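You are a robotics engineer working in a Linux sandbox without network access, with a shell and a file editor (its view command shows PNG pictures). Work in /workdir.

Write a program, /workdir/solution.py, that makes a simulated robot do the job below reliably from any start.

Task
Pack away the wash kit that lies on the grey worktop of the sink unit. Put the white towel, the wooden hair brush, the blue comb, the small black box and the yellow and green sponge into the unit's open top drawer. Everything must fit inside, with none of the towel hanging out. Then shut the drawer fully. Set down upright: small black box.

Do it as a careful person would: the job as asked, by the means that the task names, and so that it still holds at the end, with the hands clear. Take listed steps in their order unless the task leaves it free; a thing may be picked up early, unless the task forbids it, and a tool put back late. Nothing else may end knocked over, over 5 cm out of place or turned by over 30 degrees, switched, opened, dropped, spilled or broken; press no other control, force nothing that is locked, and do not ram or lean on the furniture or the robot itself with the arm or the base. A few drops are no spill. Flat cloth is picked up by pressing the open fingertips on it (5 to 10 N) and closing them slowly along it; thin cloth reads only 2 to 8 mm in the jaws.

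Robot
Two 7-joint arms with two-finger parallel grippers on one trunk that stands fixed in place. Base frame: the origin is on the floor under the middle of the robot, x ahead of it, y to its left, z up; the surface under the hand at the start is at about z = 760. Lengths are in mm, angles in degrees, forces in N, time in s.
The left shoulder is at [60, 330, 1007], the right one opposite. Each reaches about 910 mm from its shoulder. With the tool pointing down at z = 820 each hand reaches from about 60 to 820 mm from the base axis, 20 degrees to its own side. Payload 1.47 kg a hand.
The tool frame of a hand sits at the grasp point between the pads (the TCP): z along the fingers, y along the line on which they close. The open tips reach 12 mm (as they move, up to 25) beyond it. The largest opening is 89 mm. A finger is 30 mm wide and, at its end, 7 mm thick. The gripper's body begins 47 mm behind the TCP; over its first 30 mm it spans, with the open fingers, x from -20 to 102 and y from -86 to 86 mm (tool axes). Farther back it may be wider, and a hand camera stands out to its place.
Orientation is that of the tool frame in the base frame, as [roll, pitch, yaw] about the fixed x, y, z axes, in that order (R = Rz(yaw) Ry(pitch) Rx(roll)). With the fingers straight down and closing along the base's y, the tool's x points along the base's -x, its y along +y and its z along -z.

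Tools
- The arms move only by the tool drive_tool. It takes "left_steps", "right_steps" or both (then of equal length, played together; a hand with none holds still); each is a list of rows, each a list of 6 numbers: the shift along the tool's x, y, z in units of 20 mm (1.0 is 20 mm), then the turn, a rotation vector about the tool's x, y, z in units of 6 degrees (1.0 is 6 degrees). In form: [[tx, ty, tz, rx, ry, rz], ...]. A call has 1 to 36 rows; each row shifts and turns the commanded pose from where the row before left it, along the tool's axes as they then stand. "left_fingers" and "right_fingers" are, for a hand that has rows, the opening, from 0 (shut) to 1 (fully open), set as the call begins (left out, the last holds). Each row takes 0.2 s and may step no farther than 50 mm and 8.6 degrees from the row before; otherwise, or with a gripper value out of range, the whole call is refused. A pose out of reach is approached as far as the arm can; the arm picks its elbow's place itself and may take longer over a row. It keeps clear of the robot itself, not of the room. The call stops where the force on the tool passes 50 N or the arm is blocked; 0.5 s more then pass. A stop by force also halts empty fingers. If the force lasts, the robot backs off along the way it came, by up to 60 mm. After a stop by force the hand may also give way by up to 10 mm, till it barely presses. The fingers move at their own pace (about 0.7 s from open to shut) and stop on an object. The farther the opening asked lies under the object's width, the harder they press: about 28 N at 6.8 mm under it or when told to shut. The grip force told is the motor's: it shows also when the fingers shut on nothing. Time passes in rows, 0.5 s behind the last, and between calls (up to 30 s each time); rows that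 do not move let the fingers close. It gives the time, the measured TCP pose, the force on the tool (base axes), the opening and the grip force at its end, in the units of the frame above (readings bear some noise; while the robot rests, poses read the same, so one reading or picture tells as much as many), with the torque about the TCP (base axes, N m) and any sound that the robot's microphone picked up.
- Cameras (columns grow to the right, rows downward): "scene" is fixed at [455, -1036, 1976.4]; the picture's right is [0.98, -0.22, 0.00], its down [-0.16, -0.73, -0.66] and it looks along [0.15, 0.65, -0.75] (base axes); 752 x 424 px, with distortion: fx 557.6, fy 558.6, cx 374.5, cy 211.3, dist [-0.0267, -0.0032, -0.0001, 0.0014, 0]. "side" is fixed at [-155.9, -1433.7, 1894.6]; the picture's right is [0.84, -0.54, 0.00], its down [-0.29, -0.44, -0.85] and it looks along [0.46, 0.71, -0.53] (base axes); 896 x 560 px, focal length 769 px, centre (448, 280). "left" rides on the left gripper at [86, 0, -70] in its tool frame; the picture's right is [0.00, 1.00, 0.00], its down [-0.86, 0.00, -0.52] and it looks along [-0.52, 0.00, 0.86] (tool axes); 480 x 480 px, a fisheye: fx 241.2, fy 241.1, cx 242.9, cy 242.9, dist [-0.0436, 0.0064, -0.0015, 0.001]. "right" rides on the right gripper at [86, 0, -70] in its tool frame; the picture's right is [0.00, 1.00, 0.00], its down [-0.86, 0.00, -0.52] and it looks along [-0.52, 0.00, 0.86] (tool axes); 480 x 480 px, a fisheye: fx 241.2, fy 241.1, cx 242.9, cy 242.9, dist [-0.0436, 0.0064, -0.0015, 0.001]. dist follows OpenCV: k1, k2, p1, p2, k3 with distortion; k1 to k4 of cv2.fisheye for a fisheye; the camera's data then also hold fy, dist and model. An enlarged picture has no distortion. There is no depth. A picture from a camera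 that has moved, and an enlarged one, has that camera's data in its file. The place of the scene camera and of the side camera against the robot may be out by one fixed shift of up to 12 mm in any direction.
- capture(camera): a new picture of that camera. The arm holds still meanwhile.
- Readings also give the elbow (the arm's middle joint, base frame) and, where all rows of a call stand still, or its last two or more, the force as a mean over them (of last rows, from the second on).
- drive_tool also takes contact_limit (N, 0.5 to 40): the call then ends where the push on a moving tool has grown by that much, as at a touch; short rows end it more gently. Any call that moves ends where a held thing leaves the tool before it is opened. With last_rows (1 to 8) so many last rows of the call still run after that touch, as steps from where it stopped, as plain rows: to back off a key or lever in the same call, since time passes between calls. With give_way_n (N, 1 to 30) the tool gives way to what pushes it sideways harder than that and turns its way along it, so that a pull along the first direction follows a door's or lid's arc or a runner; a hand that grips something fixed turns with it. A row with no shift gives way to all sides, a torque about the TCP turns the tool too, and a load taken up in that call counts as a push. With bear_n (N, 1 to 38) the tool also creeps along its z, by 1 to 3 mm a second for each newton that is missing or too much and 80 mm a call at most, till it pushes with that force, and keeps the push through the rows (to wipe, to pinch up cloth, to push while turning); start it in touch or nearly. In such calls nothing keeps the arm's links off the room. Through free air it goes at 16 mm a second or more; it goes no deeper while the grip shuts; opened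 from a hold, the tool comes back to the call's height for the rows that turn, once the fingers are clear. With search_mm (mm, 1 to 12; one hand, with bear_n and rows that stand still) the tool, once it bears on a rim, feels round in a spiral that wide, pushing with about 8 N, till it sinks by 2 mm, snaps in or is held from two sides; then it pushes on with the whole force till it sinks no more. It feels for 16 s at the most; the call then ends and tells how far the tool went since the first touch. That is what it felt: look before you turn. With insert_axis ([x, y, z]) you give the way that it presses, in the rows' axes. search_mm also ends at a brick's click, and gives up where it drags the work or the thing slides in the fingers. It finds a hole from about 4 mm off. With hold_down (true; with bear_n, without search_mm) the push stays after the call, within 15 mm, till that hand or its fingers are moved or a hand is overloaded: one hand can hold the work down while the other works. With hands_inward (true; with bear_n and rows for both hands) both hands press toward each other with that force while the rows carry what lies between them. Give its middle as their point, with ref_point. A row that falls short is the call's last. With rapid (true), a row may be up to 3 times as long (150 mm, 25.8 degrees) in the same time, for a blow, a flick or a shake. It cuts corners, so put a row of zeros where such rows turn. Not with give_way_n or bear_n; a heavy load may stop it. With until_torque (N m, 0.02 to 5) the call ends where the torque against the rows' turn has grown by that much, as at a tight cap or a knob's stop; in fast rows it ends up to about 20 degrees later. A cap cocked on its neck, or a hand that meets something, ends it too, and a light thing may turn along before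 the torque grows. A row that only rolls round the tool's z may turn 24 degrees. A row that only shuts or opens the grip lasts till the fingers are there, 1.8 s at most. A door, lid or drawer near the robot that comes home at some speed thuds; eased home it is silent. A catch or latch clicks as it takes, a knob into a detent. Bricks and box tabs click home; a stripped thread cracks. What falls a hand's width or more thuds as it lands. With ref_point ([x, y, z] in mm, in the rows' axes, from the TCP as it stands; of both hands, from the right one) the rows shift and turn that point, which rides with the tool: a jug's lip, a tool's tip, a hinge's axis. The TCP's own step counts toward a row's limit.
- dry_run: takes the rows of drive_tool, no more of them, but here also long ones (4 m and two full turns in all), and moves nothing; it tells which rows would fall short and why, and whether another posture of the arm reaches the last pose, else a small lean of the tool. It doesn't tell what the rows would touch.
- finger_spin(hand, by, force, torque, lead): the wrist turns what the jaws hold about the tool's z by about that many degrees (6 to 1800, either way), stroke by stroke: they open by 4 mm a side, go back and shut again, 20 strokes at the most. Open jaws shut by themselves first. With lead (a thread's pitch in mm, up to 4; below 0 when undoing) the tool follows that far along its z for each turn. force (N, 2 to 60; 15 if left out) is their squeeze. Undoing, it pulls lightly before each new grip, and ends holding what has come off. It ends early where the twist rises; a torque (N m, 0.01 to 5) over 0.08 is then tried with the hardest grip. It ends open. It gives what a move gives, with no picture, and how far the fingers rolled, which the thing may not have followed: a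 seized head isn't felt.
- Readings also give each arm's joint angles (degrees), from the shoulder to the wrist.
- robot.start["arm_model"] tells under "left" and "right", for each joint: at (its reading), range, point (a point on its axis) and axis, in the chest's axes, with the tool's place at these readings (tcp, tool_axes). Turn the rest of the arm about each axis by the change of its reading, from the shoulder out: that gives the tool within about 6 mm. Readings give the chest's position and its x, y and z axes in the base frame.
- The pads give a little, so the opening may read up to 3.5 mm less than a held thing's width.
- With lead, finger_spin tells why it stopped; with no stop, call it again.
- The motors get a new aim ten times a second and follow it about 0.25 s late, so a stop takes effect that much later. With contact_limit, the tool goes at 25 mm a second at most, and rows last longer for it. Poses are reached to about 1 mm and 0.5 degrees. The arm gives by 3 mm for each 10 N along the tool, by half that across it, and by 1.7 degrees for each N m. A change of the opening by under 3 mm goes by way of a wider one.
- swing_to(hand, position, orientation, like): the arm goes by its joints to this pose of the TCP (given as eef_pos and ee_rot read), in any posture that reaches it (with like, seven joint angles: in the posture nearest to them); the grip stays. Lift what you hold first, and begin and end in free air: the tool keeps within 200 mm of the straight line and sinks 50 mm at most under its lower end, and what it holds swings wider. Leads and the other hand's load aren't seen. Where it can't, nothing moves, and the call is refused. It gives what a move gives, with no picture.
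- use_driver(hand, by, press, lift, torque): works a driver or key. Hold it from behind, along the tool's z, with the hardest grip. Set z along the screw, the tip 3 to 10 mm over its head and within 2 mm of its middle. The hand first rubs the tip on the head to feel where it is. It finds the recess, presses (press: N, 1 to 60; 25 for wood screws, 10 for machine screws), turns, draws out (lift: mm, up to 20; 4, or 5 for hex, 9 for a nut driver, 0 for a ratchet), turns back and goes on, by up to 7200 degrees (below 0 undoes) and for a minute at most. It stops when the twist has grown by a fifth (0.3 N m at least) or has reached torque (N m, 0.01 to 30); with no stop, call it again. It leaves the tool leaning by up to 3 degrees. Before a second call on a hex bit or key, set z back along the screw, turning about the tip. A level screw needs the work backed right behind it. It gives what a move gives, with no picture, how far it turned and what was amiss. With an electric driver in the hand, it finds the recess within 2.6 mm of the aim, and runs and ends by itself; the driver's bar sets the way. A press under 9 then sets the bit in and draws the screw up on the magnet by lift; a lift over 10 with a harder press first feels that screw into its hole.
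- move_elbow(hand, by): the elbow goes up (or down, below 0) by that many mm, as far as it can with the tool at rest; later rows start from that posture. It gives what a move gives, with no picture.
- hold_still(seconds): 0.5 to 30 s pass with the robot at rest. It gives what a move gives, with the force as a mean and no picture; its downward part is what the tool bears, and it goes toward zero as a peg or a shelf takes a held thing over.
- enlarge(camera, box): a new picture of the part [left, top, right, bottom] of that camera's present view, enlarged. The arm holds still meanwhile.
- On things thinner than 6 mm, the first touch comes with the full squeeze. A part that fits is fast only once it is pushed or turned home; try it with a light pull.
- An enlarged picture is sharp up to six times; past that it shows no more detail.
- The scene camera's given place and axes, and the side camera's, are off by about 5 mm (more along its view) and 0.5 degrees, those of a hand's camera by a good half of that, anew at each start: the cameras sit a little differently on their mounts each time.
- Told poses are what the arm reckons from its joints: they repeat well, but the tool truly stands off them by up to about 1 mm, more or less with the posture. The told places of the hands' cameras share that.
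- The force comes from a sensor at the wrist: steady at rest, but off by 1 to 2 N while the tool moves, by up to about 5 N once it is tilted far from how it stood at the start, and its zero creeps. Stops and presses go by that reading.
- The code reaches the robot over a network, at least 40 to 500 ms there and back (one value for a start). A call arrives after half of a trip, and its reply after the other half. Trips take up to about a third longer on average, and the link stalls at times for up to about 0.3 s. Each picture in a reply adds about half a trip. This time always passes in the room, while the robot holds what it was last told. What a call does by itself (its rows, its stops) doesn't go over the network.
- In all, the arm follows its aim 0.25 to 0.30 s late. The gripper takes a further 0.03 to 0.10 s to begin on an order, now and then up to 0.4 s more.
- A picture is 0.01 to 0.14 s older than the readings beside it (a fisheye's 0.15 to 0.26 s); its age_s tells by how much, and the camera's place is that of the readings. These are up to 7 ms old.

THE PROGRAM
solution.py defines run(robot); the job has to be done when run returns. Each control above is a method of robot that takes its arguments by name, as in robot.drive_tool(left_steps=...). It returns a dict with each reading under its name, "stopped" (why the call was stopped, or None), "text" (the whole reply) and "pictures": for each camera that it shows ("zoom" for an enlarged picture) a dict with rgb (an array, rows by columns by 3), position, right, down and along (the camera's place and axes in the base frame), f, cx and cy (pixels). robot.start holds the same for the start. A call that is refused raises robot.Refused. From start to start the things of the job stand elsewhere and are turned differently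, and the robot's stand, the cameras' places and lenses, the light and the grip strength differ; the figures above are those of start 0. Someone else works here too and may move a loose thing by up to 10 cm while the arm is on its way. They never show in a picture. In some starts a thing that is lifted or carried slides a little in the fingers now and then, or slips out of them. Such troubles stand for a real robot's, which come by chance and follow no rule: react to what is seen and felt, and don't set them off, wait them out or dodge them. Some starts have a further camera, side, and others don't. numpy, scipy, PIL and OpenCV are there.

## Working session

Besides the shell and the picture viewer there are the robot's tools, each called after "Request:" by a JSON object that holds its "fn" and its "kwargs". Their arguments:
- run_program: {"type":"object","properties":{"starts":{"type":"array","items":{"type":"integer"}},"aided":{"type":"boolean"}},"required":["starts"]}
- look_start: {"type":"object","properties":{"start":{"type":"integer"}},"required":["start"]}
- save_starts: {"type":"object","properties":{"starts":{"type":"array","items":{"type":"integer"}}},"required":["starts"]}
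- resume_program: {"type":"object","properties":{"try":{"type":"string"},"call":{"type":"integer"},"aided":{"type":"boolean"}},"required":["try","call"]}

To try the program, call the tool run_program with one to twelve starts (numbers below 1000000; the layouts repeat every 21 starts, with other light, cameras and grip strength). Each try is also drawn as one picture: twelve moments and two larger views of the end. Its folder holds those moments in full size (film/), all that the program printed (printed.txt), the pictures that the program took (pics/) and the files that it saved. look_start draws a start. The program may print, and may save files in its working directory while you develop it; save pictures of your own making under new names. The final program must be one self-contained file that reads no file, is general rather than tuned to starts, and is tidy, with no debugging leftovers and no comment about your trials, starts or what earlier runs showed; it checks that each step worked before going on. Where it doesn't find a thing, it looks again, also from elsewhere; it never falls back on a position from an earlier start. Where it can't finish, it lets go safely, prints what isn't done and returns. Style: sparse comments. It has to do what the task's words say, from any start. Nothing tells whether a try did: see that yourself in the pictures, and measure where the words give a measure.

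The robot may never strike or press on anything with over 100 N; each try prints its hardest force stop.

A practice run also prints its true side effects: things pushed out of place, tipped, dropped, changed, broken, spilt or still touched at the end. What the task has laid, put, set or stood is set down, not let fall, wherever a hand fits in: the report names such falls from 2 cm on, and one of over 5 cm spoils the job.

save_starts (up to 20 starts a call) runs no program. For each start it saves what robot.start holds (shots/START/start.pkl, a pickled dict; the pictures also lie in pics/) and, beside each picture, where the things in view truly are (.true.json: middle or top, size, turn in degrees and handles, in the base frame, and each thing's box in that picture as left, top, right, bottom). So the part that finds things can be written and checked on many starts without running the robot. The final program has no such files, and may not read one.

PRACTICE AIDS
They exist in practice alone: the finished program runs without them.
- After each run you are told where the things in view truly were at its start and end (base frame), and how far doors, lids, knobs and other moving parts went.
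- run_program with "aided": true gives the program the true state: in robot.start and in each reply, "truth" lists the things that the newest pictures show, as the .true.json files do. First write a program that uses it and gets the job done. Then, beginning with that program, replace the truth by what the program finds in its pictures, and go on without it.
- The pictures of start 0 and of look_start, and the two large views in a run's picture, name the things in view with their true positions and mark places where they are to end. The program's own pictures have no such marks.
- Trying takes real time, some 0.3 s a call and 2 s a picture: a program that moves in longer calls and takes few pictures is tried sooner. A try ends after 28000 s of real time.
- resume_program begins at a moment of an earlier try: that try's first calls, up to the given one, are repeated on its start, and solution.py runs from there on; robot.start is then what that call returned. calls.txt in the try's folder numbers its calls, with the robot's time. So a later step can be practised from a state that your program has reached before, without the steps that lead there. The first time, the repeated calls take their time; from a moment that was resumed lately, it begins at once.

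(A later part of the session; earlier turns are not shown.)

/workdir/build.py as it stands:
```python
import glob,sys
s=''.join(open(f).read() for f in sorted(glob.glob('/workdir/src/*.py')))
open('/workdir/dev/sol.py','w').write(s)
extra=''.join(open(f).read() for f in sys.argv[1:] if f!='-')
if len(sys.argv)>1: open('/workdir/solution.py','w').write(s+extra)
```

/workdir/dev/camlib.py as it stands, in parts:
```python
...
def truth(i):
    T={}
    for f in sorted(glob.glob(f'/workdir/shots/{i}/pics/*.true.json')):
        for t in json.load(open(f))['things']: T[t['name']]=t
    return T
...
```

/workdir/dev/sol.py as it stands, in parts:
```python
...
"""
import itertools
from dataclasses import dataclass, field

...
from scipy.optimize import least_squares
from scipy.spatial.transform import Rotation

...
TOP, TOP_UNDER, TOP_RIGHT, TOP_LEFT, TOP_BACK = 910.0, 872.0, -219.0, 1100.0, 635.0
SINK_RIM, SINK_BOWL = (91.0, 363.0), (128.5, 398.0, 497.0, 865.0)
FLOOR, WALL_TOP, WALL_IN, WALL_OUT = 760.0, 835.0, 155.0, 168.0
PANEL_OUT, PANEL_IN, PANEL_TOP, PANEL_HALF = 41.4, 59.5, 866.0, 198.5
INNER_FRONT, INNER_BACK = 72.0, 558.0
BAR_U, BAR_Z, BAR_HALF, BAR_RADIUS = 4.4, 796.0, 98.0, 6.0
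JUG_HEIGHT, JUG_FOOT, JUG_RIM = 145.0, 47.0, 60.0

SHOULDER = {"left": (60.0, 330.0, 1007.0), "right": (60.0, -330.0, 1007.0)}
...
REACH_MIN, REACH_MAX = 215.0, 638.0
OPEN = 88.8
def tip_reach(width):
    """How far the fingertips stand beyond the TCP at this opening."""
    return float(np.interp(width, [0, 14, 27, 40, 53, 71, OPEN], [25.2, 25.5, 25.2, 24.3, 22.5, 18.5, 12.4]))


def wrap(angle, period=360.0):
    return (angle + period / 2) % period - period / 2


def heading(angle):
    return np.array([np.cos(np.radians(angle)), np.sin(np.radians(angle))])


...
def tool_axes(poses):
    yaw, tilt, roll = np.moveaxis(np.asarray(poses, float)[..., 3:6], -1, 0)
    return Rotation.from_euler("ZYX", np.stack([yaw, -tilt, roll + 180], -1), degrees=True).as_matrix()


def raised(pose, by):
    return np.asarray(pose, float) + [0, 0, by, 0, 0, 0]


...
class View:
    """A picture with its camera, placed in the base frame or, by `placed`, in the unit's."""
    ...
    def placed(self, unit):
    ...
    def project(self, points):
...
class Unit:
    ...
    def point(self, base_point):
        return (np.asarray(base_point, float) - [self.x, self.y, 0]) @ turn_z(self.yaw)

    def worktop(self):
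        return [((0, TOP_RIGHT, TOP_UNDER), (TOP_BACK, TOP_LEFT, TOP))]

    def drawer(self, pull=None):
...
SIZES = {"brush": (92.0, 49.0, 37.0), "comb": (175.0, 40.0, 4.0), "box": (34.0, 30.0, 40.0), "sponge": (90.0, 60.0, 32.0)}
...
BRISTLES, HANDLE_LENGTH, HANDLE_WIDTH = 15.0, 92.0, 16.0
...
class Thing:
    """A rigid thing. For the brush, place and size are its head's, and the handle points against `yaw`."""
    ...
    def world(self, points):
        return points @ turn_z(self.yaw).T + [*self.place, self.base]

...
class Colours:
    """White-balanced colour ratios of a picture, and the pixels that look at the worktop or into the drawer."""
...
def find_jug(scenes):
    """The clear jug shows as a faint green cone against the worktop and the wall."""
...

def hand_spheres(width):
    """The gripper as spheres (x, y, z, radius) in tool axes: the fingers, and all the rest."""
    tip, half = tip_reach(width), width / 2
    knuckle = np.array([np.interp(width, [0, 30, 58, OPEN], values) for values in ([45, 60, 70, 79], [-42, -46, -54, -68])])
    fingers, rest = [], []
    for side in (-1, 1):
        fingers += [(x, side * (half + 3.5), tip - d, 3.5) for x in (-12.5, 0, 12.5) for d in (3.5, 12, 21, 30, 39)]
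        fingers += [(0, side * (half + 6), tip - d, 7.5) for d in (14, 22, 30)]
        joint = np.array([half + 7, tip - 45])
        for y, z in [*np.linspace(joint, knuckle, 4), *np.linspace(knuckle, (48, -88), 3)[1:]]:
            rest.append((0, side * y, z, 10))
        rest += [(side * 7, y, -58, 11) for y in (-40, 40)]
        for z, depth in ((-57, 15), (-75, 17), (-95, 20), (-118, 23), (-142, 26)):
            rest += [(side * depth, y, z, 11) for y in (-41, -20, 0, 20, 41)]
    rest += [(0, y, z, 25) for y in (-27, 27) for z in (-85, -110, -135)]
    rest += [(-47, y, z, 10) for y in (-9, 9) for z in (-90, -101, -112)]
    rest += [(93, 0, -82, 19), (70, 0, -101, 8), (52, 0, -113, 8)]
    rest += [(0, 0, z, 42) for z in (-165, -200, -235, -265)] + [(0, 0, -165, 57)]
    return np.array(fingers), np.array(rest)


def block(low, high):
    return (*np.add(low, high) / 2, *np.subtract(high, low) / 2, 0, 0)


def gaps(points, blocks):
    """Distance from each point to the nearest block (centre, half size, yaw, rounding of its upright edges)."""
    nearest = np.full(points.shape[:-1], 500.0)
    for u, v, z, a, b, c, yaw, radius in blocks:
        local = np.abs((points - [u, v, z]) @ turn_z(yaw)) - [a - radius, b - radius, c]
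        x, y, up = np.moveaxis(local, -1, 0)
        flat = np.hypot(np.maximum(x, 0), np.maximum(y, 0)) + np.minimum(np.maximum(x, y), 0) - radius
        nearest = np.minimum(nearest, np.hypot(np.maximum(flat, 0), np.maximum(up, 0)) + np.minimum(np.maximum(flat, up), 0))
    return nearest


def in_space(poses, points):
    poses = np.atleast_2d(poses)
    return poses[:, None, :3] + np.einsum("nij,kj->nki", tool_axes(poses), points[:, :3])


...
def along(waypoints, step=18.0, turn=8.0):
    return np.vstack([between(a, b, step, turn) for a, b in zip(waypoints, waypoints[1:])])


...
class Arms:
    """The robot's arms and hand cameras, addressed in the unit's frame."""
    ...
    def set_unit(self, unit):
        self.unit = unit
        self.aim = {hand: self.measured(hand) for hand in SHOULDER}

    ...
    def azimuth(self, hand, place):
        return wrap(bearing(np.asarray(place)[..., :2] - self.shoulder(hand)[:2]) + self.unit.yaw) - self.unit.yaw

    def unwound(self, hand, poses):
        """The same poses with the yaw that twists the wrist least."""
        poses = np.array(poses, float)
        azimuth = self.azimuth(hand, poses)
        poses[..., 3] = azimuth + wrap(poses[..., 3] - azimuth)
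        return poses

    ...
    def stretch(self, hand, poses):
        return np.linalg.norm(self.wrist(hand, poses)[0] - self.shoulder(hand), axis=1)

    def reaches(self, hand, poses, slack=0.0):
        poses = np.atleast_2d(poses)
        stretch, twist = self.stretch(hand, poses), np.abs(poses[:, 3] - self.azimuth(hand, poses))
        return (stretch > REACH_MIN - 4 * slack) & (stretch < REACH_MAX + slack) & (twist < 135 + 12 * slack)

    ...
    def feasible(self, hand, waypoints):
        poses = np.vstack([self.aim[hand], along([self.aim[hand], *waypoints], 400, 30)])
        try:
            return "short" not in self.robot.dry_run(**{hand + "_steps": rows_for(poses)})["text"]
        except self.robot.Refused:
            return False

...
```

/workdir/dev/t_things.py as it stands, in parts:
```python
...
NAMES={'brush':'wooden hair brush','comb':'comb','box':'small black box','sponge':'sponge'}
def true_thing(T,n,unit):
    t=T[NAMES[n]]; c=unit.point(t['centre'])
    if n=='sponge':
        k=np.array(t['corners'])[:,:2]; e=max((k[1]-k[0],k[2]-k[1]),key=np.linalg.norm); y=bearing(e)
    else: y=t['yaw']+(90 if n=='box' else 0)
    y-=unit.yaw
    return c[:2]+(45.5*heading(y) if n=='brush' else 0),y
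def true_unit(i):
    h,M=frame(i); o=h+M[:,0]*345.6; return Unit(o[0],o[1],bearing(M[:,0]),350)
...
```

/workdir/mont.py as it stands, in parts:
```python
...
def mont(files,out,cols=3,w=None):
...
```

View /workdir/pics/lay.png

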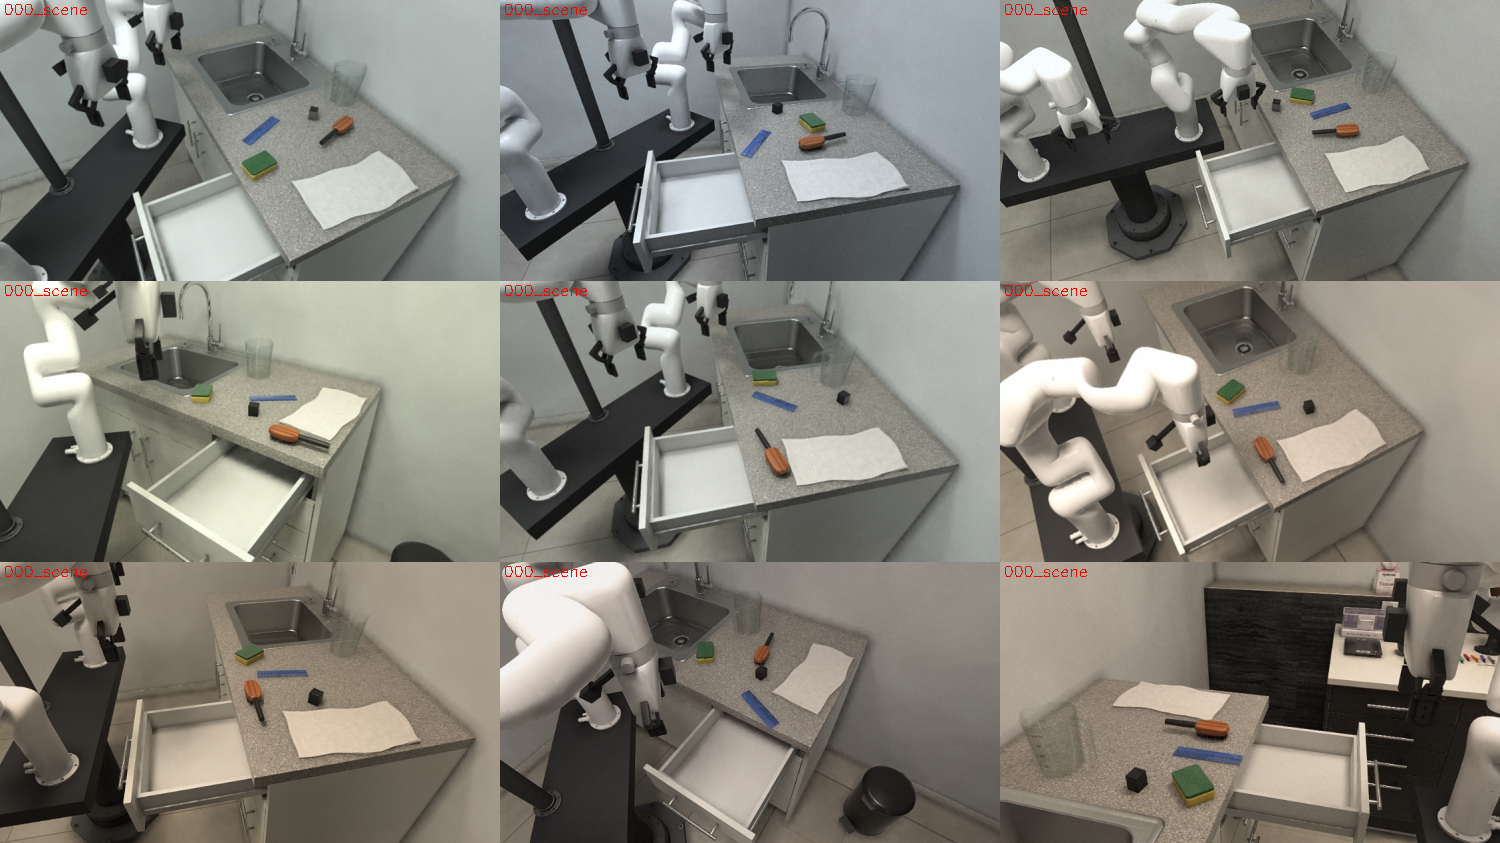

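```bash
cd /workdir && cat > src/60_plan.py <<'EOF'


CAMERA_PLACE, CAMERA_LEAN = np.array([86.0, 0.0, -70.0]), 31.0
SLOTS = {"brush": (-200, -50), "box": (-200, 100), "comb": (-112, -52), "sponge": (-112, 94)}
PINCH_OPENING, RELEASE = 62.0, 13.0


def tip_drop(width, tilt):
    """How far the fingertips' lowest corner lies under the TCP."""
    return tip_reach(width) * np.cos(np.radians(tilt)) + 15 * np.abs(np.sin(np.radians(tilt)))


def column(place, radius, low, high):
    return (*place[:2], (low + high) / 2, radius, radius, (high - low) / 2, 0, radius)


def holds(thing):
    """Ways to take a thing: turn of the hand, offset along the thing, width in the jaws, tips' height, cost."""
    length, width, _ = thing.size
    if thing.name == "box":
        shifts = (0,) if thing.upright else (-4, 4)
        return ([(turn, shift, width, 6 if thing.upright else 3, 0) for turn in (0, 180) for shift in shifts]
                + [(turn, 0, length, 6, 0) for turn in (90, 270)])
    options = {"brush": [(-10, width, 8, 0), (12, width, 8, 10), (-72, HANDLE_WIDTH, 8, 14), (-100, HANDLE_WIDTH, 8, 40)],
               "comb": [(shift, width, 0, abs(shift) ** 2 / 90) for shift in (0, -25, 25, -50, 50)],
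               "sponge": [(shift, width, 5, abs(shift) / 2) for shift in (0, -20, 20)]}[thing.name]
    return [(turn, *option) for turn in (0, 180) for option in options]


@dataclass
class Move:
    """How a hand comes from `hover` to `grasp`, and carries what it has taken along `path`."""
    hand: str
    hover: np.ndarray
    grasp: np.ndarray
    opening: float
    width: float
    path: list = None
    goal: Thing = None


class Planner:
    """What is known of the room, and moves that keep clear of it."""

    def __init__(self, arms):
        self.arms, self.things = arms, {}
        self.jug, self.heap = None, np.zeros((0, 2))

    @property
    def hands(self):
        return sorted(SHOULDER, key=lambda hand: np.linalg.norm(self.arms.shoulder(hand)[:2] - (100, 50)))

    def surfaces(self, pull=None):
        unit = self.arms.unit
        out = unit.pull if pull is None else pull
        return [block(*unit.worktop()[0]), block((PANEL_IN - out, -WALL_OUT, 730), (INNER_BACK - out, WALL_OUT, FLOOR))]

    def obstacles(self, skip=None, pull=None):
        unit = self.arms.unit
        blocks = [block(*part) for part in unit.drawer(pull)]
        blocks += [block((TOP_BACK, -900, 0), (900, TOP_LEFT, 2500)), block((0, PANEL_HALF + 40, 0), (TOP_BACK, TOP_LEFT, TOP_UNDER)),
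                   block((300, 500, TOP), (TOP_BACK, 780, 1300)), column(unit.point((0, 0, 0)), 45, 0, 2000)]
        blocks += [column(self.arms.shoulder(hand), 75, 0, 1070) for hand in SHOULDER]
        if self.jug is not None:
            blocks.append(column(self.jug, JUG_RIM + 14, TOP, TOP + JUG_HEIGHT + 12))
        return blocks + [part for thing in self.things.values() if thing.name != skip for part in thing.blocks()]

    def finger_gap(self, poses, width, blocks):
        fingers = hand_spheres(round(width))[0]
        return (gaps(in_space(poses, fingers), blocks) - fingers[:, 3]).min(1)

    def body_gap(self, hand, poses, width, blocks):
        rest = hand_spheres(round(width))[1]
        forearm, radius = self.arms.forearm(hand, poses)
        points = np.concatenate([in_space(poses, rest), forearm], 1)
        return (gaps(points, blocks) - np.r_[rest[:, 3], [radius] * forearm.shape[1]]).min(1)

    def gap(self, hand, poses, width, blocks):
        return np.minimum(self.finger_gap(poses, width, blocks), self.body_gap(hand, poses, width, blocks))

    def near_jug(self, hand, poses, width):
        """How deep the hand comes into the ring in which the jug's handle may stand."""
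        if self.jug is None:
            return 0.0
        ring = [column(self.jug, JUG_RIM + JUG_HANDLE + 8, TOP + 10, TOP + JUG_HEIGHT)]
        return max(0.0, -self.gap(hand, poses, width, ring).min())

    def free(self, hand, waypoints, width, margin=14.0):
        """Whether the empty hand can follow the waypoints; it may keep the nearness that their ends have."""
        poses = np.vstack([waypoints[0], along(waypoints)])
        if not self.arms.reaches(hand, poses[1:], 4).all():
            return False
        gap = self.gap(hand, poses, width, self.obstacles() + self.surfaces())
        ends = self.near_jug(hand, poses[[0, -1]], width)
        return gap.min() > min(margin, gap[0] - 1, gap[-1] - 1) and self.near_jug(hand, poses, width) < ends + 1

    def route(self, hand, goal, width):
        """Waypoints for the empty hand to the goal, or None."""
        start, shoulder = self.arms.aim[hand], self.arms.shoulder(hand)

        def level(pose, z):
            return raised(pose, max(z - pose[2], 0))

        def drawn_in(pose):
            way = pose[:2] - shoulder[:2]
            place = shoulder[:2] + way * np.clip(np.linalg.norm(way), 400, 540) / np.linalg.norm(way)
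            return np.r_[place, np.clip(pose[2], 1090, 1200), pose[3], np.clip(pose[4], 0, 20), 0]

        options = [[]]
        for z in (max(start[2], goal[2]), 1010, 1090):
            options += [[level(start, z)], [level(goal, z)], [level(start, z), level(goal, z)]]
        middle = drawn_in((start + goal) / 2)
        for via in ([drawn_in(start)], [drawn_in(goal)], [drawn_in(start), drawn_in(goal)], [drawn_in(start), middle, drawn_in(goal)]):
            options += [via, [level(start, 990), *via], [*via, level(goal, 990)], [level(start, 990), *via, level(goal, 990)]]
        for via in options:
            if self.free(hand, [start, *via, goal], width) and self.arms.feasible(hand, [*via, goal]):
                return [*via, goal]
        return None

    def park(self, hand):
        place = self.arms.unit.point(np.add(SHOULDER[hand], (250, np.sign(SHOULDER[hand][1]) * 230, 170)))
        return np.r_[place, self.arms.azimuth(hand, place), 0, 0]

    def viewpoints(self, hand, target, distance, turn=0.0):
        """Poses from which the hand's camera looks at the target, the best first."""
        blocks = self.obstacles() + self.surfaces()
        for lean, off in itertools.product((0, 10, -10, 20, -20, 30, 40), (turn, turn / 2, 0)):
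            yaw = self.arms.azimuth(hand, target) + off
            pose = np.r_[target, yaw, CAMERA_LEAN + lean, 0]
            pose[:3] -= distance * np.r_[np.sin(np.radians(lean)) * heading(yaw), -np.cos(np.radians(lean))]
            pose[:3] -= tool_axes(pose) @ CAMERA_PLACE
            if self.arms.reaches(hand, pose, -5)[0] and self.gap(hand, pose, OPEN, blocks)[0] > 25:
                yield pose

    @staticmethod
    def hovers(poses, back=55.0, up=45.0):
        hovers = np.array(poses, float)
        hovers[..., :3] += [0, 0, up] - back * tool_axes(poses)[..., 2]
        return hovers

    def lifted(self, hand, pose, by):
        """The pose raised, and drawn toward the shoulder as far as the arm's reach asks."""
        inward = -heading(self.arms.azimuth(hand, pose))
        options = raised(pose, by) + np.outer([0, 10, 20, 35], np.r_[inward, 0, 0, 0, 0])
        return options[np.argmax(self.arms.reaches(hand, options))]

    def grasps(self, hand, thing, skews, tilts):
        """Grasps that are in reach and clear of the rest, the best first."""
        rows = np.array([(*hold, skew, tilt) for hold in holds(thing) for skew in skews for tilt in tilts])
        turn, shift, width, height, cost, skew, tilt = rows.T
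        poses = np.c_[thing.world(np.outer(shift, [1, 0, 0])), thing.yaw + turn + skew, tilt, 0 * tilt]
        pad = [(-np.clip(t, -12, 12), 0, tip_reach(w)) if thing.name == "comb" else (0, 0, tip_reach(w) - 12)
               for t, w in zip(tilt, width)]
        poses[:, :2] -= np.einsum("nij,nj->ni", tool_axes(poses), pad)[:, :2]
        poses[:, 2] += height + [tip_drop(w, t) for w, t in zip(width, tilt)]
        poses = self.arms.unwound(hand, poses)
        hovers = self.hovers(poses)
        cost = cost + np.abs(tilt) + 2 * np.abs(skew) + np.abs(poses[:, 3] - self.arms.azimuth(hand, poses)) / 12
        cost += np.maximum(self.arms.stretch(hand, hovers) - REACH_MAX + 15, 0) / 2
        usable = np.flatnonzero(self.arms.reaches(hand, poses) & self.arms.reaches(hand, hovers))
        others, queue = self.obstacles(thing.name), [(cost[k], k, None) for k in usable]
        heapq.heapify(queue)
        while queue:
            price, k, move = heapq.heappop(queue)
            if move:
                yield move
                continue
            way = np.linspace(poses[k], hovers[k], 6)
            for spare in (26, 15):
                opening = min(width[k] + spare + abs(skew[k]) * 0.6, OPEN)
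                gap = min(self.finger_gap(way, opening, others).min() + 2, self.finger_gap(way, opening, thing.blocks()).min() + 4,
                          *[self.body_gap(hand, way, w, others + self.surfaces()).min() for w in (opening, width[k])],
                          self.body_gap(hand, way, width[k], thing.blocks()).min() + 3)
                if gap > 6:
                    price += max(14 - gap, 0) + (26 - spare) / 2 + self.near_jug(hand, way, opening)
                    heapq.heappush(queue, (price, k, Move(hand, hovers[k], poses[k], opening, width[k])))
                    break

    def spots(self, thing, in_drawer):
        """Free places for the thing, as rows of u, v, yaw and cost, the best first."""
        unit = self.arms.unit
        if in_drawer:
            home = np.add(SLOTS[thing.name], (350 - unit.pull, 0))
            us, vs = home[0] + np.arange(-120, 121, 10), home[1] + np.arange(-240, 241, 10)
            us, vs = us[(us > INNER_FRONT - unit.pull) & (us < -40)], vs[np.abs(vs) < WALL_IN]
        else:
            home, us, vs = np.array([100, 0]), np.arange(70, 300, 30), np.arange(-130, 300, 30)
        spots = np.array(list(itertools.product(us, vs, range(0, 360, 30), [0])), float)
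        spots[:, 3] = np.linalg.norm(spots[:, :2] - home, axis=1) + in_drawer * np.abs(wrap(spots[:, 2] - 90, 180))
        footprint = thing.footprint()
        middle = (footprint.min(0) + footprint.max(0)) / 2
        poses = np.c_[spots[:, :2], np.full(len(spots), (FLOOR if in_drawer else TOP) + 2), spots[:, 2], 0 * spots[:, :2]]
        points = in_space(poses, footprint - middle)
        spots[:, :2] = in_space(poses, -middle[None])[:, 0, :2]
        margin = gaps(points, self.obstacles(thing.name)).min(1)
        if in_drawer:
            good = (margin > 9) & (points[..., 0].max(1) < -15)
            if len(self.heap):
                covered = (cKDTree(self.heap).query(points[..., :2], distance_upper_bound=8)[0] < 8).mean(1)
                spots[:, 3] += covered * (2000 if thing.name == "box" else 150)
        else:
            good = (margin > 35) & (points[..., 0].min(1) > 25) & (points[..., 1].min(1) > TOP_RIGHT + 25)
            good &= points[..., 1].max(1) < SINK_RIM[1] - 15
        spots = spots[good]
        return spots[np.argsort(spots[:, 3])]

    def carry(self, move, thing, spots, base, flip=0):
        """Fill in the way from the grasp to the best of the spots; `flip` stands the thing on its end."""
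        hand, arms, size = move.hand, self.arms, SIZES[thing.name] if flip else thing.size
        axes = tool_axes(move.grasp)
        centre = (thing.world(np.array([0, 0, thing.size[2] / 2])) - move.grasp[:3]) @ axes
        outline = np.vstack([thing.footprint() + [0, 0, z] for z in (0, thing.size[2])])
        load = (thing.world(outline) - move.grasp[:3]) @ axes
        poses = np.tile(move.grasp, (len(spots), 1))
        poses[:, 3] += spots[:, 2] - thing.yaw
        poses[:, 4] += flip
        poses[:, :3] = np.c_[spots[:, :2], np.full(len(spots), base + size[2] / 2)] - tool_axes(poses) @ centre
        poses = arms.unwound(hand, poses)
        twist = np.abs(poses[:, 3] - arms.azimuth(hand, poses))
        cost = spots[:, 3] + np.abs(poses[:, 3] - move.grasp[3]) / 12 + twist / (12 if base == FLOOR else 1)
        usable = arms.reaches(hand, poses) & arms.reaches(hand, raised(poses, TOP + 40 - base))
        if base == TOP:
            usable &= arms.reaches(hand, poses * [1, 1, 1, 1, 0.1, 0] + [0, 0, 100, 0, 0, 0])
        others, surfaces, opening = self.obstacles(thing.name), self.surfaces(), min(move.width + RELEASE, OPEN)
        tries = 0
        for k in sorted(np.flatnonzero(usable), key=lambda k: cost[k])[:150]:
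            way = np.linspace(poses[k], raised(poses[k], TOP + 40 - base), 7)
            if (self.finger_gap(way[:3], opening, others).min() < 5 or self.finger_gap(way[0], move.width, surfaces)[0] < -0.5
                    or self.body_gap(hand, way, opening, others + surfaces).min() < 7):
                continue
            for height, share in itertools.product((30, 65) if not flip else (65,), (0.5, 1, 0)):
                start, end = self.lifted(hand, move.grasp, TOP + height - thing.base), raised(poses[k], TOP + height - base)
                via = start + share * (end - start)
                via[:3] = (start[:3] + end[:3]) / 2
                if (base == FLOOR) != thing.in_drawer:
                    outer = start if base == FLOOR else end
                    via[:2] = min(outer[0], 70), np.clip(outer[1], -90, 90)
                steps = np.vstack([start, along([start, via, end])])
                if (arms.reaches(hand, steps, 3).all() and gaps(in_space(steps, load), others + surfaces).min() > 12
                        and self.gap(hand, steps, move.width, others + surfaces).min() > 10
                        and self.near_jug(hand, steps, move.width) < self.near_jug(hand, start, move.width) + 3):
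                    move.path, move.goal = [start, via, end, poses[k]], Thing(thing.name, spots[k, :2], spots[k, 2], base, size)
                    return True
            tries += 1
            if tries > 3:
                break
        return False

    def move_for(self, thing, fetch_first):
        """A move into the drawer, or to a handier place on the worktop, or None."""
        inside, outside = self.spots(thing, True), self.spots(thing, False)
        straight, leaning, skews = range(-10, 26, 5), range(-35, 61, 5), (0, -10, 10, -20, 20)
        if thing.name == "box" and not thing.upright:
            stages = [(outside, TOP, (0,), (55, 50), -90), (outside, TOP, (0,), (-35, -40), 90), (outside, TOP, skews, leaning, 0)]
        else:
            stages = [(inside[inside[:, 3] < 35], FLOOR, (0,), straight, 0), (outside, TOP, skews, leaning, 0),
                      (inside, FLOOR, (0,), leaning, 0)]
            stages = stages if fetch_first else [stages[0], stages[2], stages[1]]
        for hand, (spots, base, skews, tilts, flip) in itertools.product(self.hands, stages):
            for move in itertools.islice(self.grasps(hand, thing, skews, tilts), 10):
                if flip and abs(wrap(move.grasp[3] - thing.yaw, 180)) > 45:
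                    continue
                if len(spots) and self.carry(move, thing, spots, base, flip):
                    return move
        return None
EOF
python3 - <<'EOF'
import re
p='/workdir/src/10_models.py'; s=open(p).read()
s=s.replace("import itertools\nfrom dataclasses","import functools\nimport heapq\nimport itertools\nfrom dataclasses")
s=s.replace("from scipy.spatial.transform","from scipy.spatial import cKDTree\nfrom scipy.spatial.transform")
s=s.replace("JUG_HEIGHT, JUG_FOOT, JUG_RIM = 145.0, 47.0, 60.0","JUG_HEIGHT, JUG_FOOT, JUG_RIM, JUG_HANDLE = 145.0, 47.0, 60.0, 53.0")
open(p,'w').write(s)
p='/workdir/src/50_arms.py'; s=open(p).read()
s=s.replace("def hand_spheres(width):","@functools.cache\ndef hand_spheres(width):")
s=s.replace('''    nearest = np.full(points.shape[:-1], 500.0)
    for u, v, z, a, b, c, yaw, radius in blocks:
''','''    nearest = np.full(points.shape[:-1], 60.0)
    low, high = points.reshape(-1, 3).min(0) - 60, points.reshape(-1, 3).max(0) + 60
    for u, v, z, a, b, c, yaw, radius in blocks:
        extent = np.array([a, b, c] if yaw == 0 else [a + b, a + b, c])
        if np.any([u, v, z] + extent < low) or np.any([u, v, z] - extent > high):
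            continue
''')
s=s.replace("np.full(points.shape[:-1], 60.0)","np.full(points.shape[:-1], 100.0)").replace("min(0) - 60","min(0) - 100").replace("max(0) + 60","max(0) + 100")
s=s.replace("Distance from each point to the nearest block (centre","Distance, up to 100, from each point to the nearest block (centre")
open(p,'w').write(s)
EOF
python3 build.py; cd dev; cat > jugs.py <<'EOF'
from sol import *
import pickle,json
from t_things import true_unit
J={}
for i in range(40):
    s=pickle.load(open(f'../shots/{i}/start.pkl','rb')); U=true_unit(i)
    S=[Colours(View(p,c if c in SHOULDER else None).placed(U),U) for c,p in s['pictures'].items()]
    p,sc=find_jug(S); J[i]=[*map(float,p),float(sc)]
for i in range(21): print(i,np.round(J[i],3),np.round(J.get(i+21,0),3))
json.dump(J,open('jugs.json','w'))
EOF
time python3 jugs.py; grep -h -i jug ../runs/*/printed.txt | head -3 | cut -c1-400
```

```text
0 [5.32e+02 2.63e+02 2.90e-02] [5.48e+02 2.63e+02 3.50e-02]
1 [5.56e+02 2.55e+02 4.30e-02] [5.56e+02 2.71e+02 3.50e-02]
2 [5.56e+02 2.63e+02 4.00e-02] [5.32e+02 2.55e+02 3.50e-02]
3 [5.00e+02 2.55e+02 2.90e-02] [5.24e+02 2.71e+02 3.10e-02]
4 [5.24e+02 2.87e+02 3.40e-02] [5.00e+02 2.63e+02 4.80e-02]
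5 [4.36e+02 2.63e+02 5.60e-02] [4.44e+02 2.63e+02 4.50e-02]
6 [4.28e+02 2.55e+02 4.90e-02] [4.36e+02 2.63e+02 5.00e-02]
7 [4.76e+02 3.03e+02 5.20e-02] [4.68e+02 3.11e+02 4.80e-02]
8 [4.20e+02 2.63e+02 4.30e-02] [4.12e+02 2.63e+02 4.50e-02]
9 [4.04e+02 2.55e+02 4.90e-02] [4.04e+02 2.63e+02 5.10e-02]
10 [5.56e+02 2.63e+02 4.40e-02] [5.80e+02 2.71e+02 3.50e-02]
11 [4.52e+02 2.63e+02 5.00e-02] [4.36e+02 2.55e+02 4.10e-02]
12 [4.04e+02 2.55e+02 3.50e-02] [3.88e+02 2.39e+02 3.20e-02]
13 [4.68e+02 2.79e+02 2.50e-02] [4.68e+02 2.87e+02 3.00e-02]
14 [4.04e+02 2.55e+02 6.00e-02] [4.04e+02 2.55e+02 5.30e-02]
15 [4.04e+02 2.55e+02 5.30e-02] [4.20e+02 2.63e+02 4.80e-02]
16 [4.44e+02 2.63e+02 5.00e-02] [4.52e+02 2.63e+02 5.40e-02]
17 [5.16e+02 2.55e+02 3.60e-02] [5.24e+02 2.63e+02 4.70e-02]
18 [4.76e+02 2.95e+02 4.20e-02] [4.68e+02 2.79e+02 5.00e-02]
19 [4.20e+02 2.63e+02 3.90e-02] 0
20 [4.04e+02 2.71e+02 4.50e-02] 0
real	0m16.047s
user	0m26.945s
sys	0m0.551s
```

```bash
cd /workdir/dev; cat > t_plan.py <<'EOF'
from sol import *
import pickle,json,sys,time
from camlib import truth
from t_things import true_unit,true_thing,NAMES
J=json.load(open('jugs.json'))
class Fake:
    Refused=Exception
    def __init__(s,i): s.start=pickle.load(open(f'../shots/{i}/start.pkl','rb'))
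    def dry_run(s,**k): return {'text':'ok'}
def setup(i):
    U=true_unit(i);T=truth(i); A=Arms(Fake(i)); A.set_unit(U); P=Planner(A); P.jug=np.array(J[str(i)][:2])
    for n in NAMES:
        p,y=true_thing(T,n,U); P.things[n]=Thing(n,p,y,TOP,SIZES[n])
    return A,P
def f(p): return '('+' '.join('%.0f'%x for x in p)+')'
def pack(A,P,out):
    ok=True
    for n in NAMES:
        fetched=False
        for k in range(3):
            t=time.time(); m=P.move_for(P.things[n],not fetched)
            if not m: out.append(f'   {n} NO MOVE {f(P.things[n].place)} {P.things[n].yaw:.0f} {time.time()-t:.1f}s'); ok=False; break
            r=P.route(m.hand,m.hover,m.opening)
            out.append(f'   {n} {m.hand} {f(m.grasp[:5])} o{m.opening:.0f} s{A.stretch(m.hand,m.grasp)[0]:.0f} j{P.near_jug(m.hand,m.grasp,m.opening):.0f} h{m.path[0][2]-m.grasp[2]:.0f} -> {f(m.path[-1][:5])} s{A.stretch(m.hand,m.path[-1])[0]:.0f} {"" if m.goal.in_drawer else "FETCH"} route {len(r) if r else "NONE"} {time.time()-t:.1f}s')
            P.things[n]=m.goal; A.aim[m.hand]=m.path[-2]+[0,0,60,0,0,0]; fetched=True
            if m.goal.in_drawer: break
    return ok
if __name__=='__main__':
  for i in map(int,sys.argv[1:]):
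    A,P=setup(i); out=[]
    print(i,[ (h,len(P.route(h,P.park(h),OPEN) or [])) for h in P.hands],[f(next(P.viewpoints(P.hands[0],t,d,o),[])) for t,d,o in (((-130,0,780),390,0),((220,200,910),380,20),((280,-60,910),380,-20))])
    A.aim[P.hands[0]]=next(P.viewpoints(P.hands[0],(-130,0,780),390))
    pack(A,P,out); print('\n'.join(out))
EOF
time python3 t_plan.py $(seq 0 20)
```

```text
0 [('right', 1), ('left', 1)] ['(-167 5 1066 -7 31 0)', '(185 186 1186 22 31 0)', '(205 -20 1175 -28 41 0)']
   brush right (191 48 944 21 15) o75 s594 j0 h30 -> (-190 -89 794 90 15) s310  route 1 0.2s
   comb right (213 140 938 0 20) o66 s595 j0 h30 -> (-112 -55 788 -90 20) s328  route 1 0.1s
   box right (289 315 942 52 55) o60 s629 j0 h65 -> (90 -10 942 0 55) s363 FETCH route 1 0.1s
   box right (100 -10 941 -90 0) o56 s572 j0 h30 -> (-190 100 791 -90 0) s255  route 1 0.1s
   sponge right (310 220 939 -27 55) o86 s635 j0 h30 -> (93 -10 939 0 55) s366 FETCH route 1 0.1s
   sponge right (100 -10 936 0 0) o86 s570 j0 h30 -> (-112 94 786 90 0) s331  route 1 0.1s
1 [('left', 1), ('right', 1)] ['(-135 37 1066 -83 31 0)', '(185 214 1186 -21 31 0)', '(255 21 1175 -73 41 0)']
   brush left (410 106 945 19 40) o75 s628 j0 h30 -> (204 55 945 -60 40) s447 FETCH route 1 0.1s
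   brush left (208 50 942 -60 5) o75 s591 j0 h65 -> (-190 -85 792 -90 5) s559  route 1 0.1s
   comb left (166 237 934 24 0) o66 s454 j0 h65 -> (-112 -52 784 -90 0) s554  route 1 0.1s
   box left (368 213 945 45 20) o56 s605 j0 h65 -> (-190 104 795 -90 20) s311  route 1 0.4s
   sponge left (74 80 936 8 0) o86 s517 j0 h30 -> (-112 94 786 -90 0) s410  route 1 0.1s
2 [('left', 1), ('right', 1)] ['(-135 37 1066 -83 31 0)', '(185 214 1186 -21 31 0)', '(255 21 1175 -73 41 0)']
   brush left (261 40 945 9 20) o75 s608 j0 h30 -> (-190 -10 795 -90 20) s425  route 1 0.1s
   comb left (82 106 934 -128 0) o66 s499 j0 h30 -> (-112 -52 784 -90 0) s554  route 1 0.1s
   box left (217 311 941 27 0) o56 s453 j0 h30 -> (-190 100 791 -90 0) s396  route 1 0.1s
   sponge left (315 178 937 -80 5) o86 s582 j0 h30 -> (-112 95 787 -90 5) s388  route 1 0.1s
3 [('left', 1), ('right', 1)] ['(-144 35 1066 -68 31 0)', '(182 202 1186 -3 31 0)', '(256 -31 1186 -50 31 0)']
   brush left (249 51 942 -13 5) o75 s589 j0 h30 -> (-190 -85 792 -90 5) s420  route 1 0.1s
   comb left (262 185 934 3 0) o66 s557 j0 h30 -> (-112 -52 784 -90 0) s431  route 1 0.1s
   box left (56 271 941 58 0) o56 s356 j0 h30 -> (-190 100 791 -90 0) s263  route 1 0.3s
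   sponge left (181 291 936 -33 0) o86 s454 j0 h30 -> (-112 94 786 -90 0) s299  route 1 0.1s
4 [('left', 1), ('right', 1)] ['(-135 37 1066 -83 31 0)', '(185 214 1186 -21 31 0)', '(255 21 1175 -73 41 0)']
   brush left (364 68 945 -97 35) o87 s623 j0 h30 -> (158 20 945 -70 35) s467 FETCH route 1 0.2s
   brush left (160 15 942 -90 5) o75 s595 j0 h30 -> (-190 -85 792 -90 5) s559  route 1 0.1s
   comb left (61 47 934 -80 0) o66 s538 j0 h30 -> (-112 -52 784 -90 0) s554  route 1 0.1s
   box left (330 275 941 -117 0) o56 s561 j0 h65 -> (-190 100 791 -90 0) s396  route 1 0.1s
   sponge left (186 237 936 42 0) o86 s469 j0 h30 -> (-112 94 786 -90 0) s410  route 1 0.1s
5 [('left', 1), ('right', 1)] ['(-135 37 1066 -83 31 0)', '(185 214 1186 -21 31 0)', '(255 21 1175 -73 41 0)']
   brush left (53 -79 943 -86 10) o75 s605 j0 h30 -> (-190 -12 793 -90 10) s466  route 1 0.1s
   comb left (275 86 937 -52 10) o66 s583 j0 h65 -> (-112 -58 787 -90 10) s518  route 1 0.1s
   box left (130 84 941 -67 0) o56 s544 j0 h30 -> (-190 100 791 -90 0) s396  route 1 0.1s
   sponge left (129 313 936 32 0) o86 s385 j0 h30 -> (-112 94 786 -90 0) s410  route 1 0.1s
6 [('left', 1), ('right', 1)] ['(-135 37 1066 -83 31 0)', '(185 214 1186 -21 31 0)', '(255 21 1175 -73 41 0)']
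   brush left (86 -98 944 -79 15) o75 s612 j0 h30 -> (-190 -83 794 -90 15) s517  route 1 0.1s
   comb left (166 182 934 -44 0) o66 s490 j0 h30 -> (-112 -52 784 -90 0) s554  route 1 0.1s
   box left (403 122 945 22 40) o60 s619 j25 h30 -> (96 -3 945 -60 40) s436 FETCH route 1 0.2s
   box left (99 -9 942 -60 5) o60 s582 j0 h30 -> (-221 70 792 0 5) s428  route 1 0.5s
   sponge left (164 315 936 -10 0) o86 s408 j0 h30 -> (-112 94 786 -90 0) s410  route 1 0.1s
7 [('left', 1), ('right', 1)] ['(-135 37 1066 -83 31 0)', '(185 214 1186 -21 31 0)', '(255 21 1175 -73 41 0)']
   brush left (302 66 944 -16 15) o75 s604 j0 h30 -> (-190 -83 794 -90 15) s517  route 1 0.2s
   comb left (72 159 934 -26 0) o66 s452 j0 h30 -> (-112 -52 784 -90 0) s554  route 1 0.1s
   box left (260 237 941 -12 0) o56 s525 j0 h30 -> (-190 100 791 -90 0) s396  route 1 0.1s
   sponge left (55 283 936 -27 0) o86 s355 j0 h30 -> (-112 94 786 -90 0) s410  route 1 0.1s
8 [('left', 1), ('right', 1)] ['(-135 37 1066 -83 31 0)', '(185 214 1186 -21 31 0)', '(255 21 1175 -73 41 0)']
   brush left (202 101 941 -30 0) o75 s572 j0 h65 -> (-190 -14 791 -90 0) s510  route 1 0.2s
   comb left (205 239 934 -46 0) o66 s480 j0 h65 -> (-112 -52 784 -90 0) s554  route 1 0.1s
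   box left (377 125 943 -12 50) o72 s509 j39 h30 -> (97 -1 943 -70 50) s409 FETCH route 1 0.3s
   box left (99 -10 942 0 5) o56 s595 j0 h30 -> (-190 101 792 -90 5) s374  route 1 0.2s
   sponge left (71 81 936 12 0) o86 s515 j0 h30 -> (-112 94 786 -90 0) s410  route 1 0.1s
9 [('left', 1), ('right', 1)] ['(-135 37 1066 -83 31 0)', '(185 214 1186 -21 31 0)', '(255 21 1175 -73 41 0)']
   brush left (108 50 941 0 0) o75 s559 j0 h30 -> (-190 -14 791 -90 0) s510  route 1 0.1s
   comb left (107 147 934 27 0) o66 s480 j0 h30 -> (-112 -52 784 -90 0) s554  route 1 0.1s
   box left (166 316 941 -52 0) o56 s412 j0 h30 -> (-190 100 791 -90 0) s396  route 1 0.1s
   sponge left (49 305 936 -117 0) o86 s338 j0 h30 -> (-112 94 786 -90 0) s410  route 1 0.1s
10 [('left', 1), ('right', 1)] ['(-135 37 1066 -83 31 0)', '(185 214 1186 -21 31 0)', '(255 21 1175 -73 41 0)']
   brush left (140 83 941 26 0) o75 s549 j0 h30 -> (-190 -86 791 -90 0) s582  route 1 0.1s
   comb left (109 229 934 -91 0) o66 s422 j0 h30 -> (-112 -52 784 -90 0) s554  route 1 0.1s
   box left (295 336 941 -101 0) o56 s505 j0 h30 -> (-190 100 791 -90 0) s396  route 1 0.3s
   sponge left (292 170 936 5 0) o86 s585 j0 h30 -> (-112 94 786 -90 0) s410  route 1 0.1s
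11 [('left', 1), ('right', 1)] ['(-135 37 1066 -83 31 0)', '(185 214 1186 -21 31 0)', '(255 21 1175 -73 41 0)']
   brush left (108 38 941 20 0) o75 s569 j0 h30 -> (-190 -14 791 -90 0) s510  route 1 0.2s
   comb left (144 162 934 -15 0) o66 s490 j0 h30 -> (-112 -52 784 -90 0) s554  route 1 0.1s
   box left (294 255 941 -46 0) o56 s542 j21 h30 -> (-190 100 791 -90 0) s396  route 1 0.3s
   sponge left (69 274 936 -77 0) o86 s369 j0 h30 -> (-112 94 786 -90 0) s410  route 1 0.1s
12 [('right', 1), ('left', 1)] ['(-167 5 1066 -7 31 0)', '(185 186 1186 22 31 0)', '(205 -20 1175 -28 41 0)']
   brush right (71 -41 941 -95 0) o75 s549 j0 h30 -> (-190 -14 791 -90 0) s258  route 1 0.2s
   comb right (146 144 936 -15 5) o66 s597 j0 h30 -> (-112 -55 786 -90 5) s337  route 1 0.1s
   box right (300 51 945 -11 35) o60 s622 j0 h30 -> (93 -10 945 0 35) s419 FETCH route 1 0.1s
   box right (100 -10 941 -90 0) o56 s572 j0 h30 -> (-190 100 791 -90 0) s255  route 1 0.1s
   sponge right (93 255 936 20 0) o86 s593 j0 h30 -> (-112 94 786 90 0) s331  route 1 0.1s
13 [('right', 1), ('left', 1)] ['(-167 4 1066 -7 31 0)', '(147 156 1175 31 41 0)', '(199 -35 1175 -17 41 0)']
   brush right (64 68 941 88 0) o75 s582 j0 h30 -> (-190 -14 791 90 0) s307  route 1 0.1s
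   comb right (194 182 938 -9 25) o66 s616 j0 h30 -> (-112 -53 788 -90 25) s378  route 1 0.1s
   box right (240 8 944 40 45) o60 s626 j0 h30 -> (91 -10 944 -0 45) s436 FETCH route 1 0.1s
   box right (99 -10 942 0 5) o60 s596 j0 h30 -> (-151 70 792 0 5) s319  route 1 0.3s
   sponge right (119 318 939 32 15) o86 s618 j0 h30 -> (-92 112 789 90 15) s398  route 1 0.2s
14 [('left', 1), ('right', 1)] ['(-135 37 1066 -83 31 0)', '(185 214 1186 -21 31 0)', '(255 21 1175 -73 41 0)']
   brush left (240 128 941 -90 0) o75 s577 j0 h30 -> (-190 -14 791 -90 0) s510  route 1 0.2s
   comb left (99 140 934 -15 0) o66 s481 j0 h30 -> (-112 -52 784 -90 0) s554  route 1 0.1s
   box left (200 334 941 -55 0) o56 s429 j0 h30 -> (-190 100 791 -90 0) s396  route 1 0.1s
   sponge left (55 275 936 27 0) o86 s361 j0 h30 -> (-112 94 786 -90 0) s410  route 1 0.1s
15 [('left', 1), ('right', 1)] ['(-135 37 1066 -83 31 0)', '(185 214 1186 -21 31 0)', '(255 21 1175 -73 41 0)']
   brush left (277 108 943 11 10) o75 s591 j0 h65 -> (-190 -12 793 -90 10) s466  route 1 0.2s
   comb left (50 -10 934 -114 0) o66 s583 j0 h30 -> (-112 -52 784 -90 0) s554  route 1 0.1s
   box left (186 60 941 -10 0) o56 s593 j0 h30 -> (-190 100 791 -90 0) s396  route 1 0.1s
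   sponge left (175 312 936 36 0) o86 s418 j0 h30 -> (-112 94 786 -90 0) s410  route 1 0.1s
16 [('left', 1), ('right', 1)] ['(-135 37 1066 -83 31 0)', '(185 214 1186 -21 31 0)', '(255 21 1175 -73 41 0)']
   brush left (286 112 942 -54 5) o75 s598 j0 h65 -> (-190 -13 792 -90 5) s488  route 1 0.2s
   comb left (49 -23 934 -78 0) o66 s594 j0 h30 -> (-112 -52 784 -90 0) s554  route 1 0.1s
   box left (157 117 941 7 0) o56 s533 j0 h30 -> (-190 100 791 -90 0) s396  route 1 0.1s
   sponge left (58 293 936 -135 0) o86 s351 j0 h30 -> (-112 94 786 -90 0) s410  route 1 0.1s
17 [('left', 1), ('right', 1)] ['(-135 37 1066 -83 31 0)', '(185 214 1186 -21 31 0)', '(255 21 1175 -73 41 0)']
   brush left (259 52 945 8 20) o75 s596 j0 h30 -> (-190 -82 795 -90 20) s497  route 1 0.2s
   comb left (150 170 934 -3 0) o66 s488 j0 h30 -> (-112 -52 784 -90 0) s554  route 1 0.1s
   box left (387 141 945 -57 20) o56 s595 j30 h30 -> (-190 104 795 -90 20) s311  route 1 0.1s
   sponge left (224 304 936 3 0) o86 s460 j0 h30 -> (-112 94 786 -90 0) s410  route 1 0.1s
18 [('left', 1), ('right', 1)] ['(-135 37 1066 -83 31 0)', '(185 214 1186 -21 31 0)', '(255 21 1175 -73 41 0)']
   brush left (112 53 941 -148 0) o75 s559 j0 h30 -> (-190 -86 791 -90 0) s582  route 1 0.2s
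   comb left (349 155 937 -6 10) o66 s599 j0 h30 -> (-112 -58 787 -90 10) s518  route 1 0.1s
   box left (161 225 941 32 0) o56 s461 j0 h30 -> (-190 100 791 -90 0) s396  route 1 0.3s
   sponge left (80 251 936 -87 0) o86 s391 j0 h30 -> (-112 94 786 -90 0) s410  route 1 0.1s
19 [('right', 1), ('left', 1)] ['(-167 4 1066 -7 31 0)', '(147 156 1175 31 41 0)', '(199 -35 1175 -17 41 0)']
   brush right (112 50 943 0 10) o75 s584 j0 h30 -> (-190 -12 793 -90 10) s301  route 1 0.1s
   comb right (90 140 936 0 5) o66 s589 j0 h30 -> (-112 -55 786 -90 5) s386  route 1 0.1s
   box right (194 287 945 -10 35) o60 s616 j0 h30 -> (93 -10 945 -0 35) s468 FETCH route 1 0.1s
   box right (99 -10 942 0 5) o60 s596 j0 h30 -> (-151 70 792 0 5) s319  route 1 0.3s
   sponge right (89 254 939 -46 15) o86 s606 j0 h30 -> (-92 112 789 90 15) s398  route 1 0.2s
20 [('left', 1), ('right', 1)] ['(-135 37 1066 -83 31 0)', '(185 214 1186 -21 31 0)', '(255 21 1175 -73 41 0)']
   brush left (192 45 943 7 10) o75 s586 j0 h30 -> (-190 -12 793 -90 10) s466  route 1 0.2s
   comb left (67 140 934 0 0) o66 s465 j0 h30 -> (-112 -52 784 -90 0) s554  route 1 0.1s
   box left (195 309 941 23 0) o56 s438 j0 h30 -> (-190 100 791 -90 0) s396  route 1 0.1s
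   sponge left (72 278 936 -22 0) o86 s368 j0 h30 -> (-112 94 786 -90 0) s410  route 1 0.1s
real	0m14.349s
user	0m14.074s
sys	0m0.444s
```

```bash
cd /workdir/dev; cat > jugpics.py <<'EOF'
from sol import *
import pickle,json,sys
from t_things import true_unit
sys.path.append('..'); from mont import mont
J=json.load(open('jugs.json')); ims=[]
for i in (5,6,8,11,14,15,16,17,26,27,29,36):
    s=pickle.load(open(f'../shots/{i}/start.pkl','rb')); U=true_unit(i)
    for c in ('scene','side'):
        if c not in s['pictures']: continue
        v=View(s['pictures'][c]).placed(U); p=v.project(np.r_[J[str(i)][:2],980]); x,y=np.int32(p); r=60
        im=cv2.copyMakeBorder(np.uint8(v.rgb[...,::-1]),r,r,r,r,0)[y:y+2*r,x:x+2*r].astype(np.float32)
        im=cv2.resize(im,None,fx=2.1,fy=2.1,interpolation=cv2.INTER_CUBIC); m=np.median(im,(0,1)); im=np.uint8(np.clip(128+(im-m)*3,0,255))
        cv2.putText(im,f'{i}{c}',(3,14),0,.5,(0,0,255)); ims.append(im)
mont(ims,'../pics/jugs.png',6)
EOF
python3 jugpics.py
```

```text
(no output)
```

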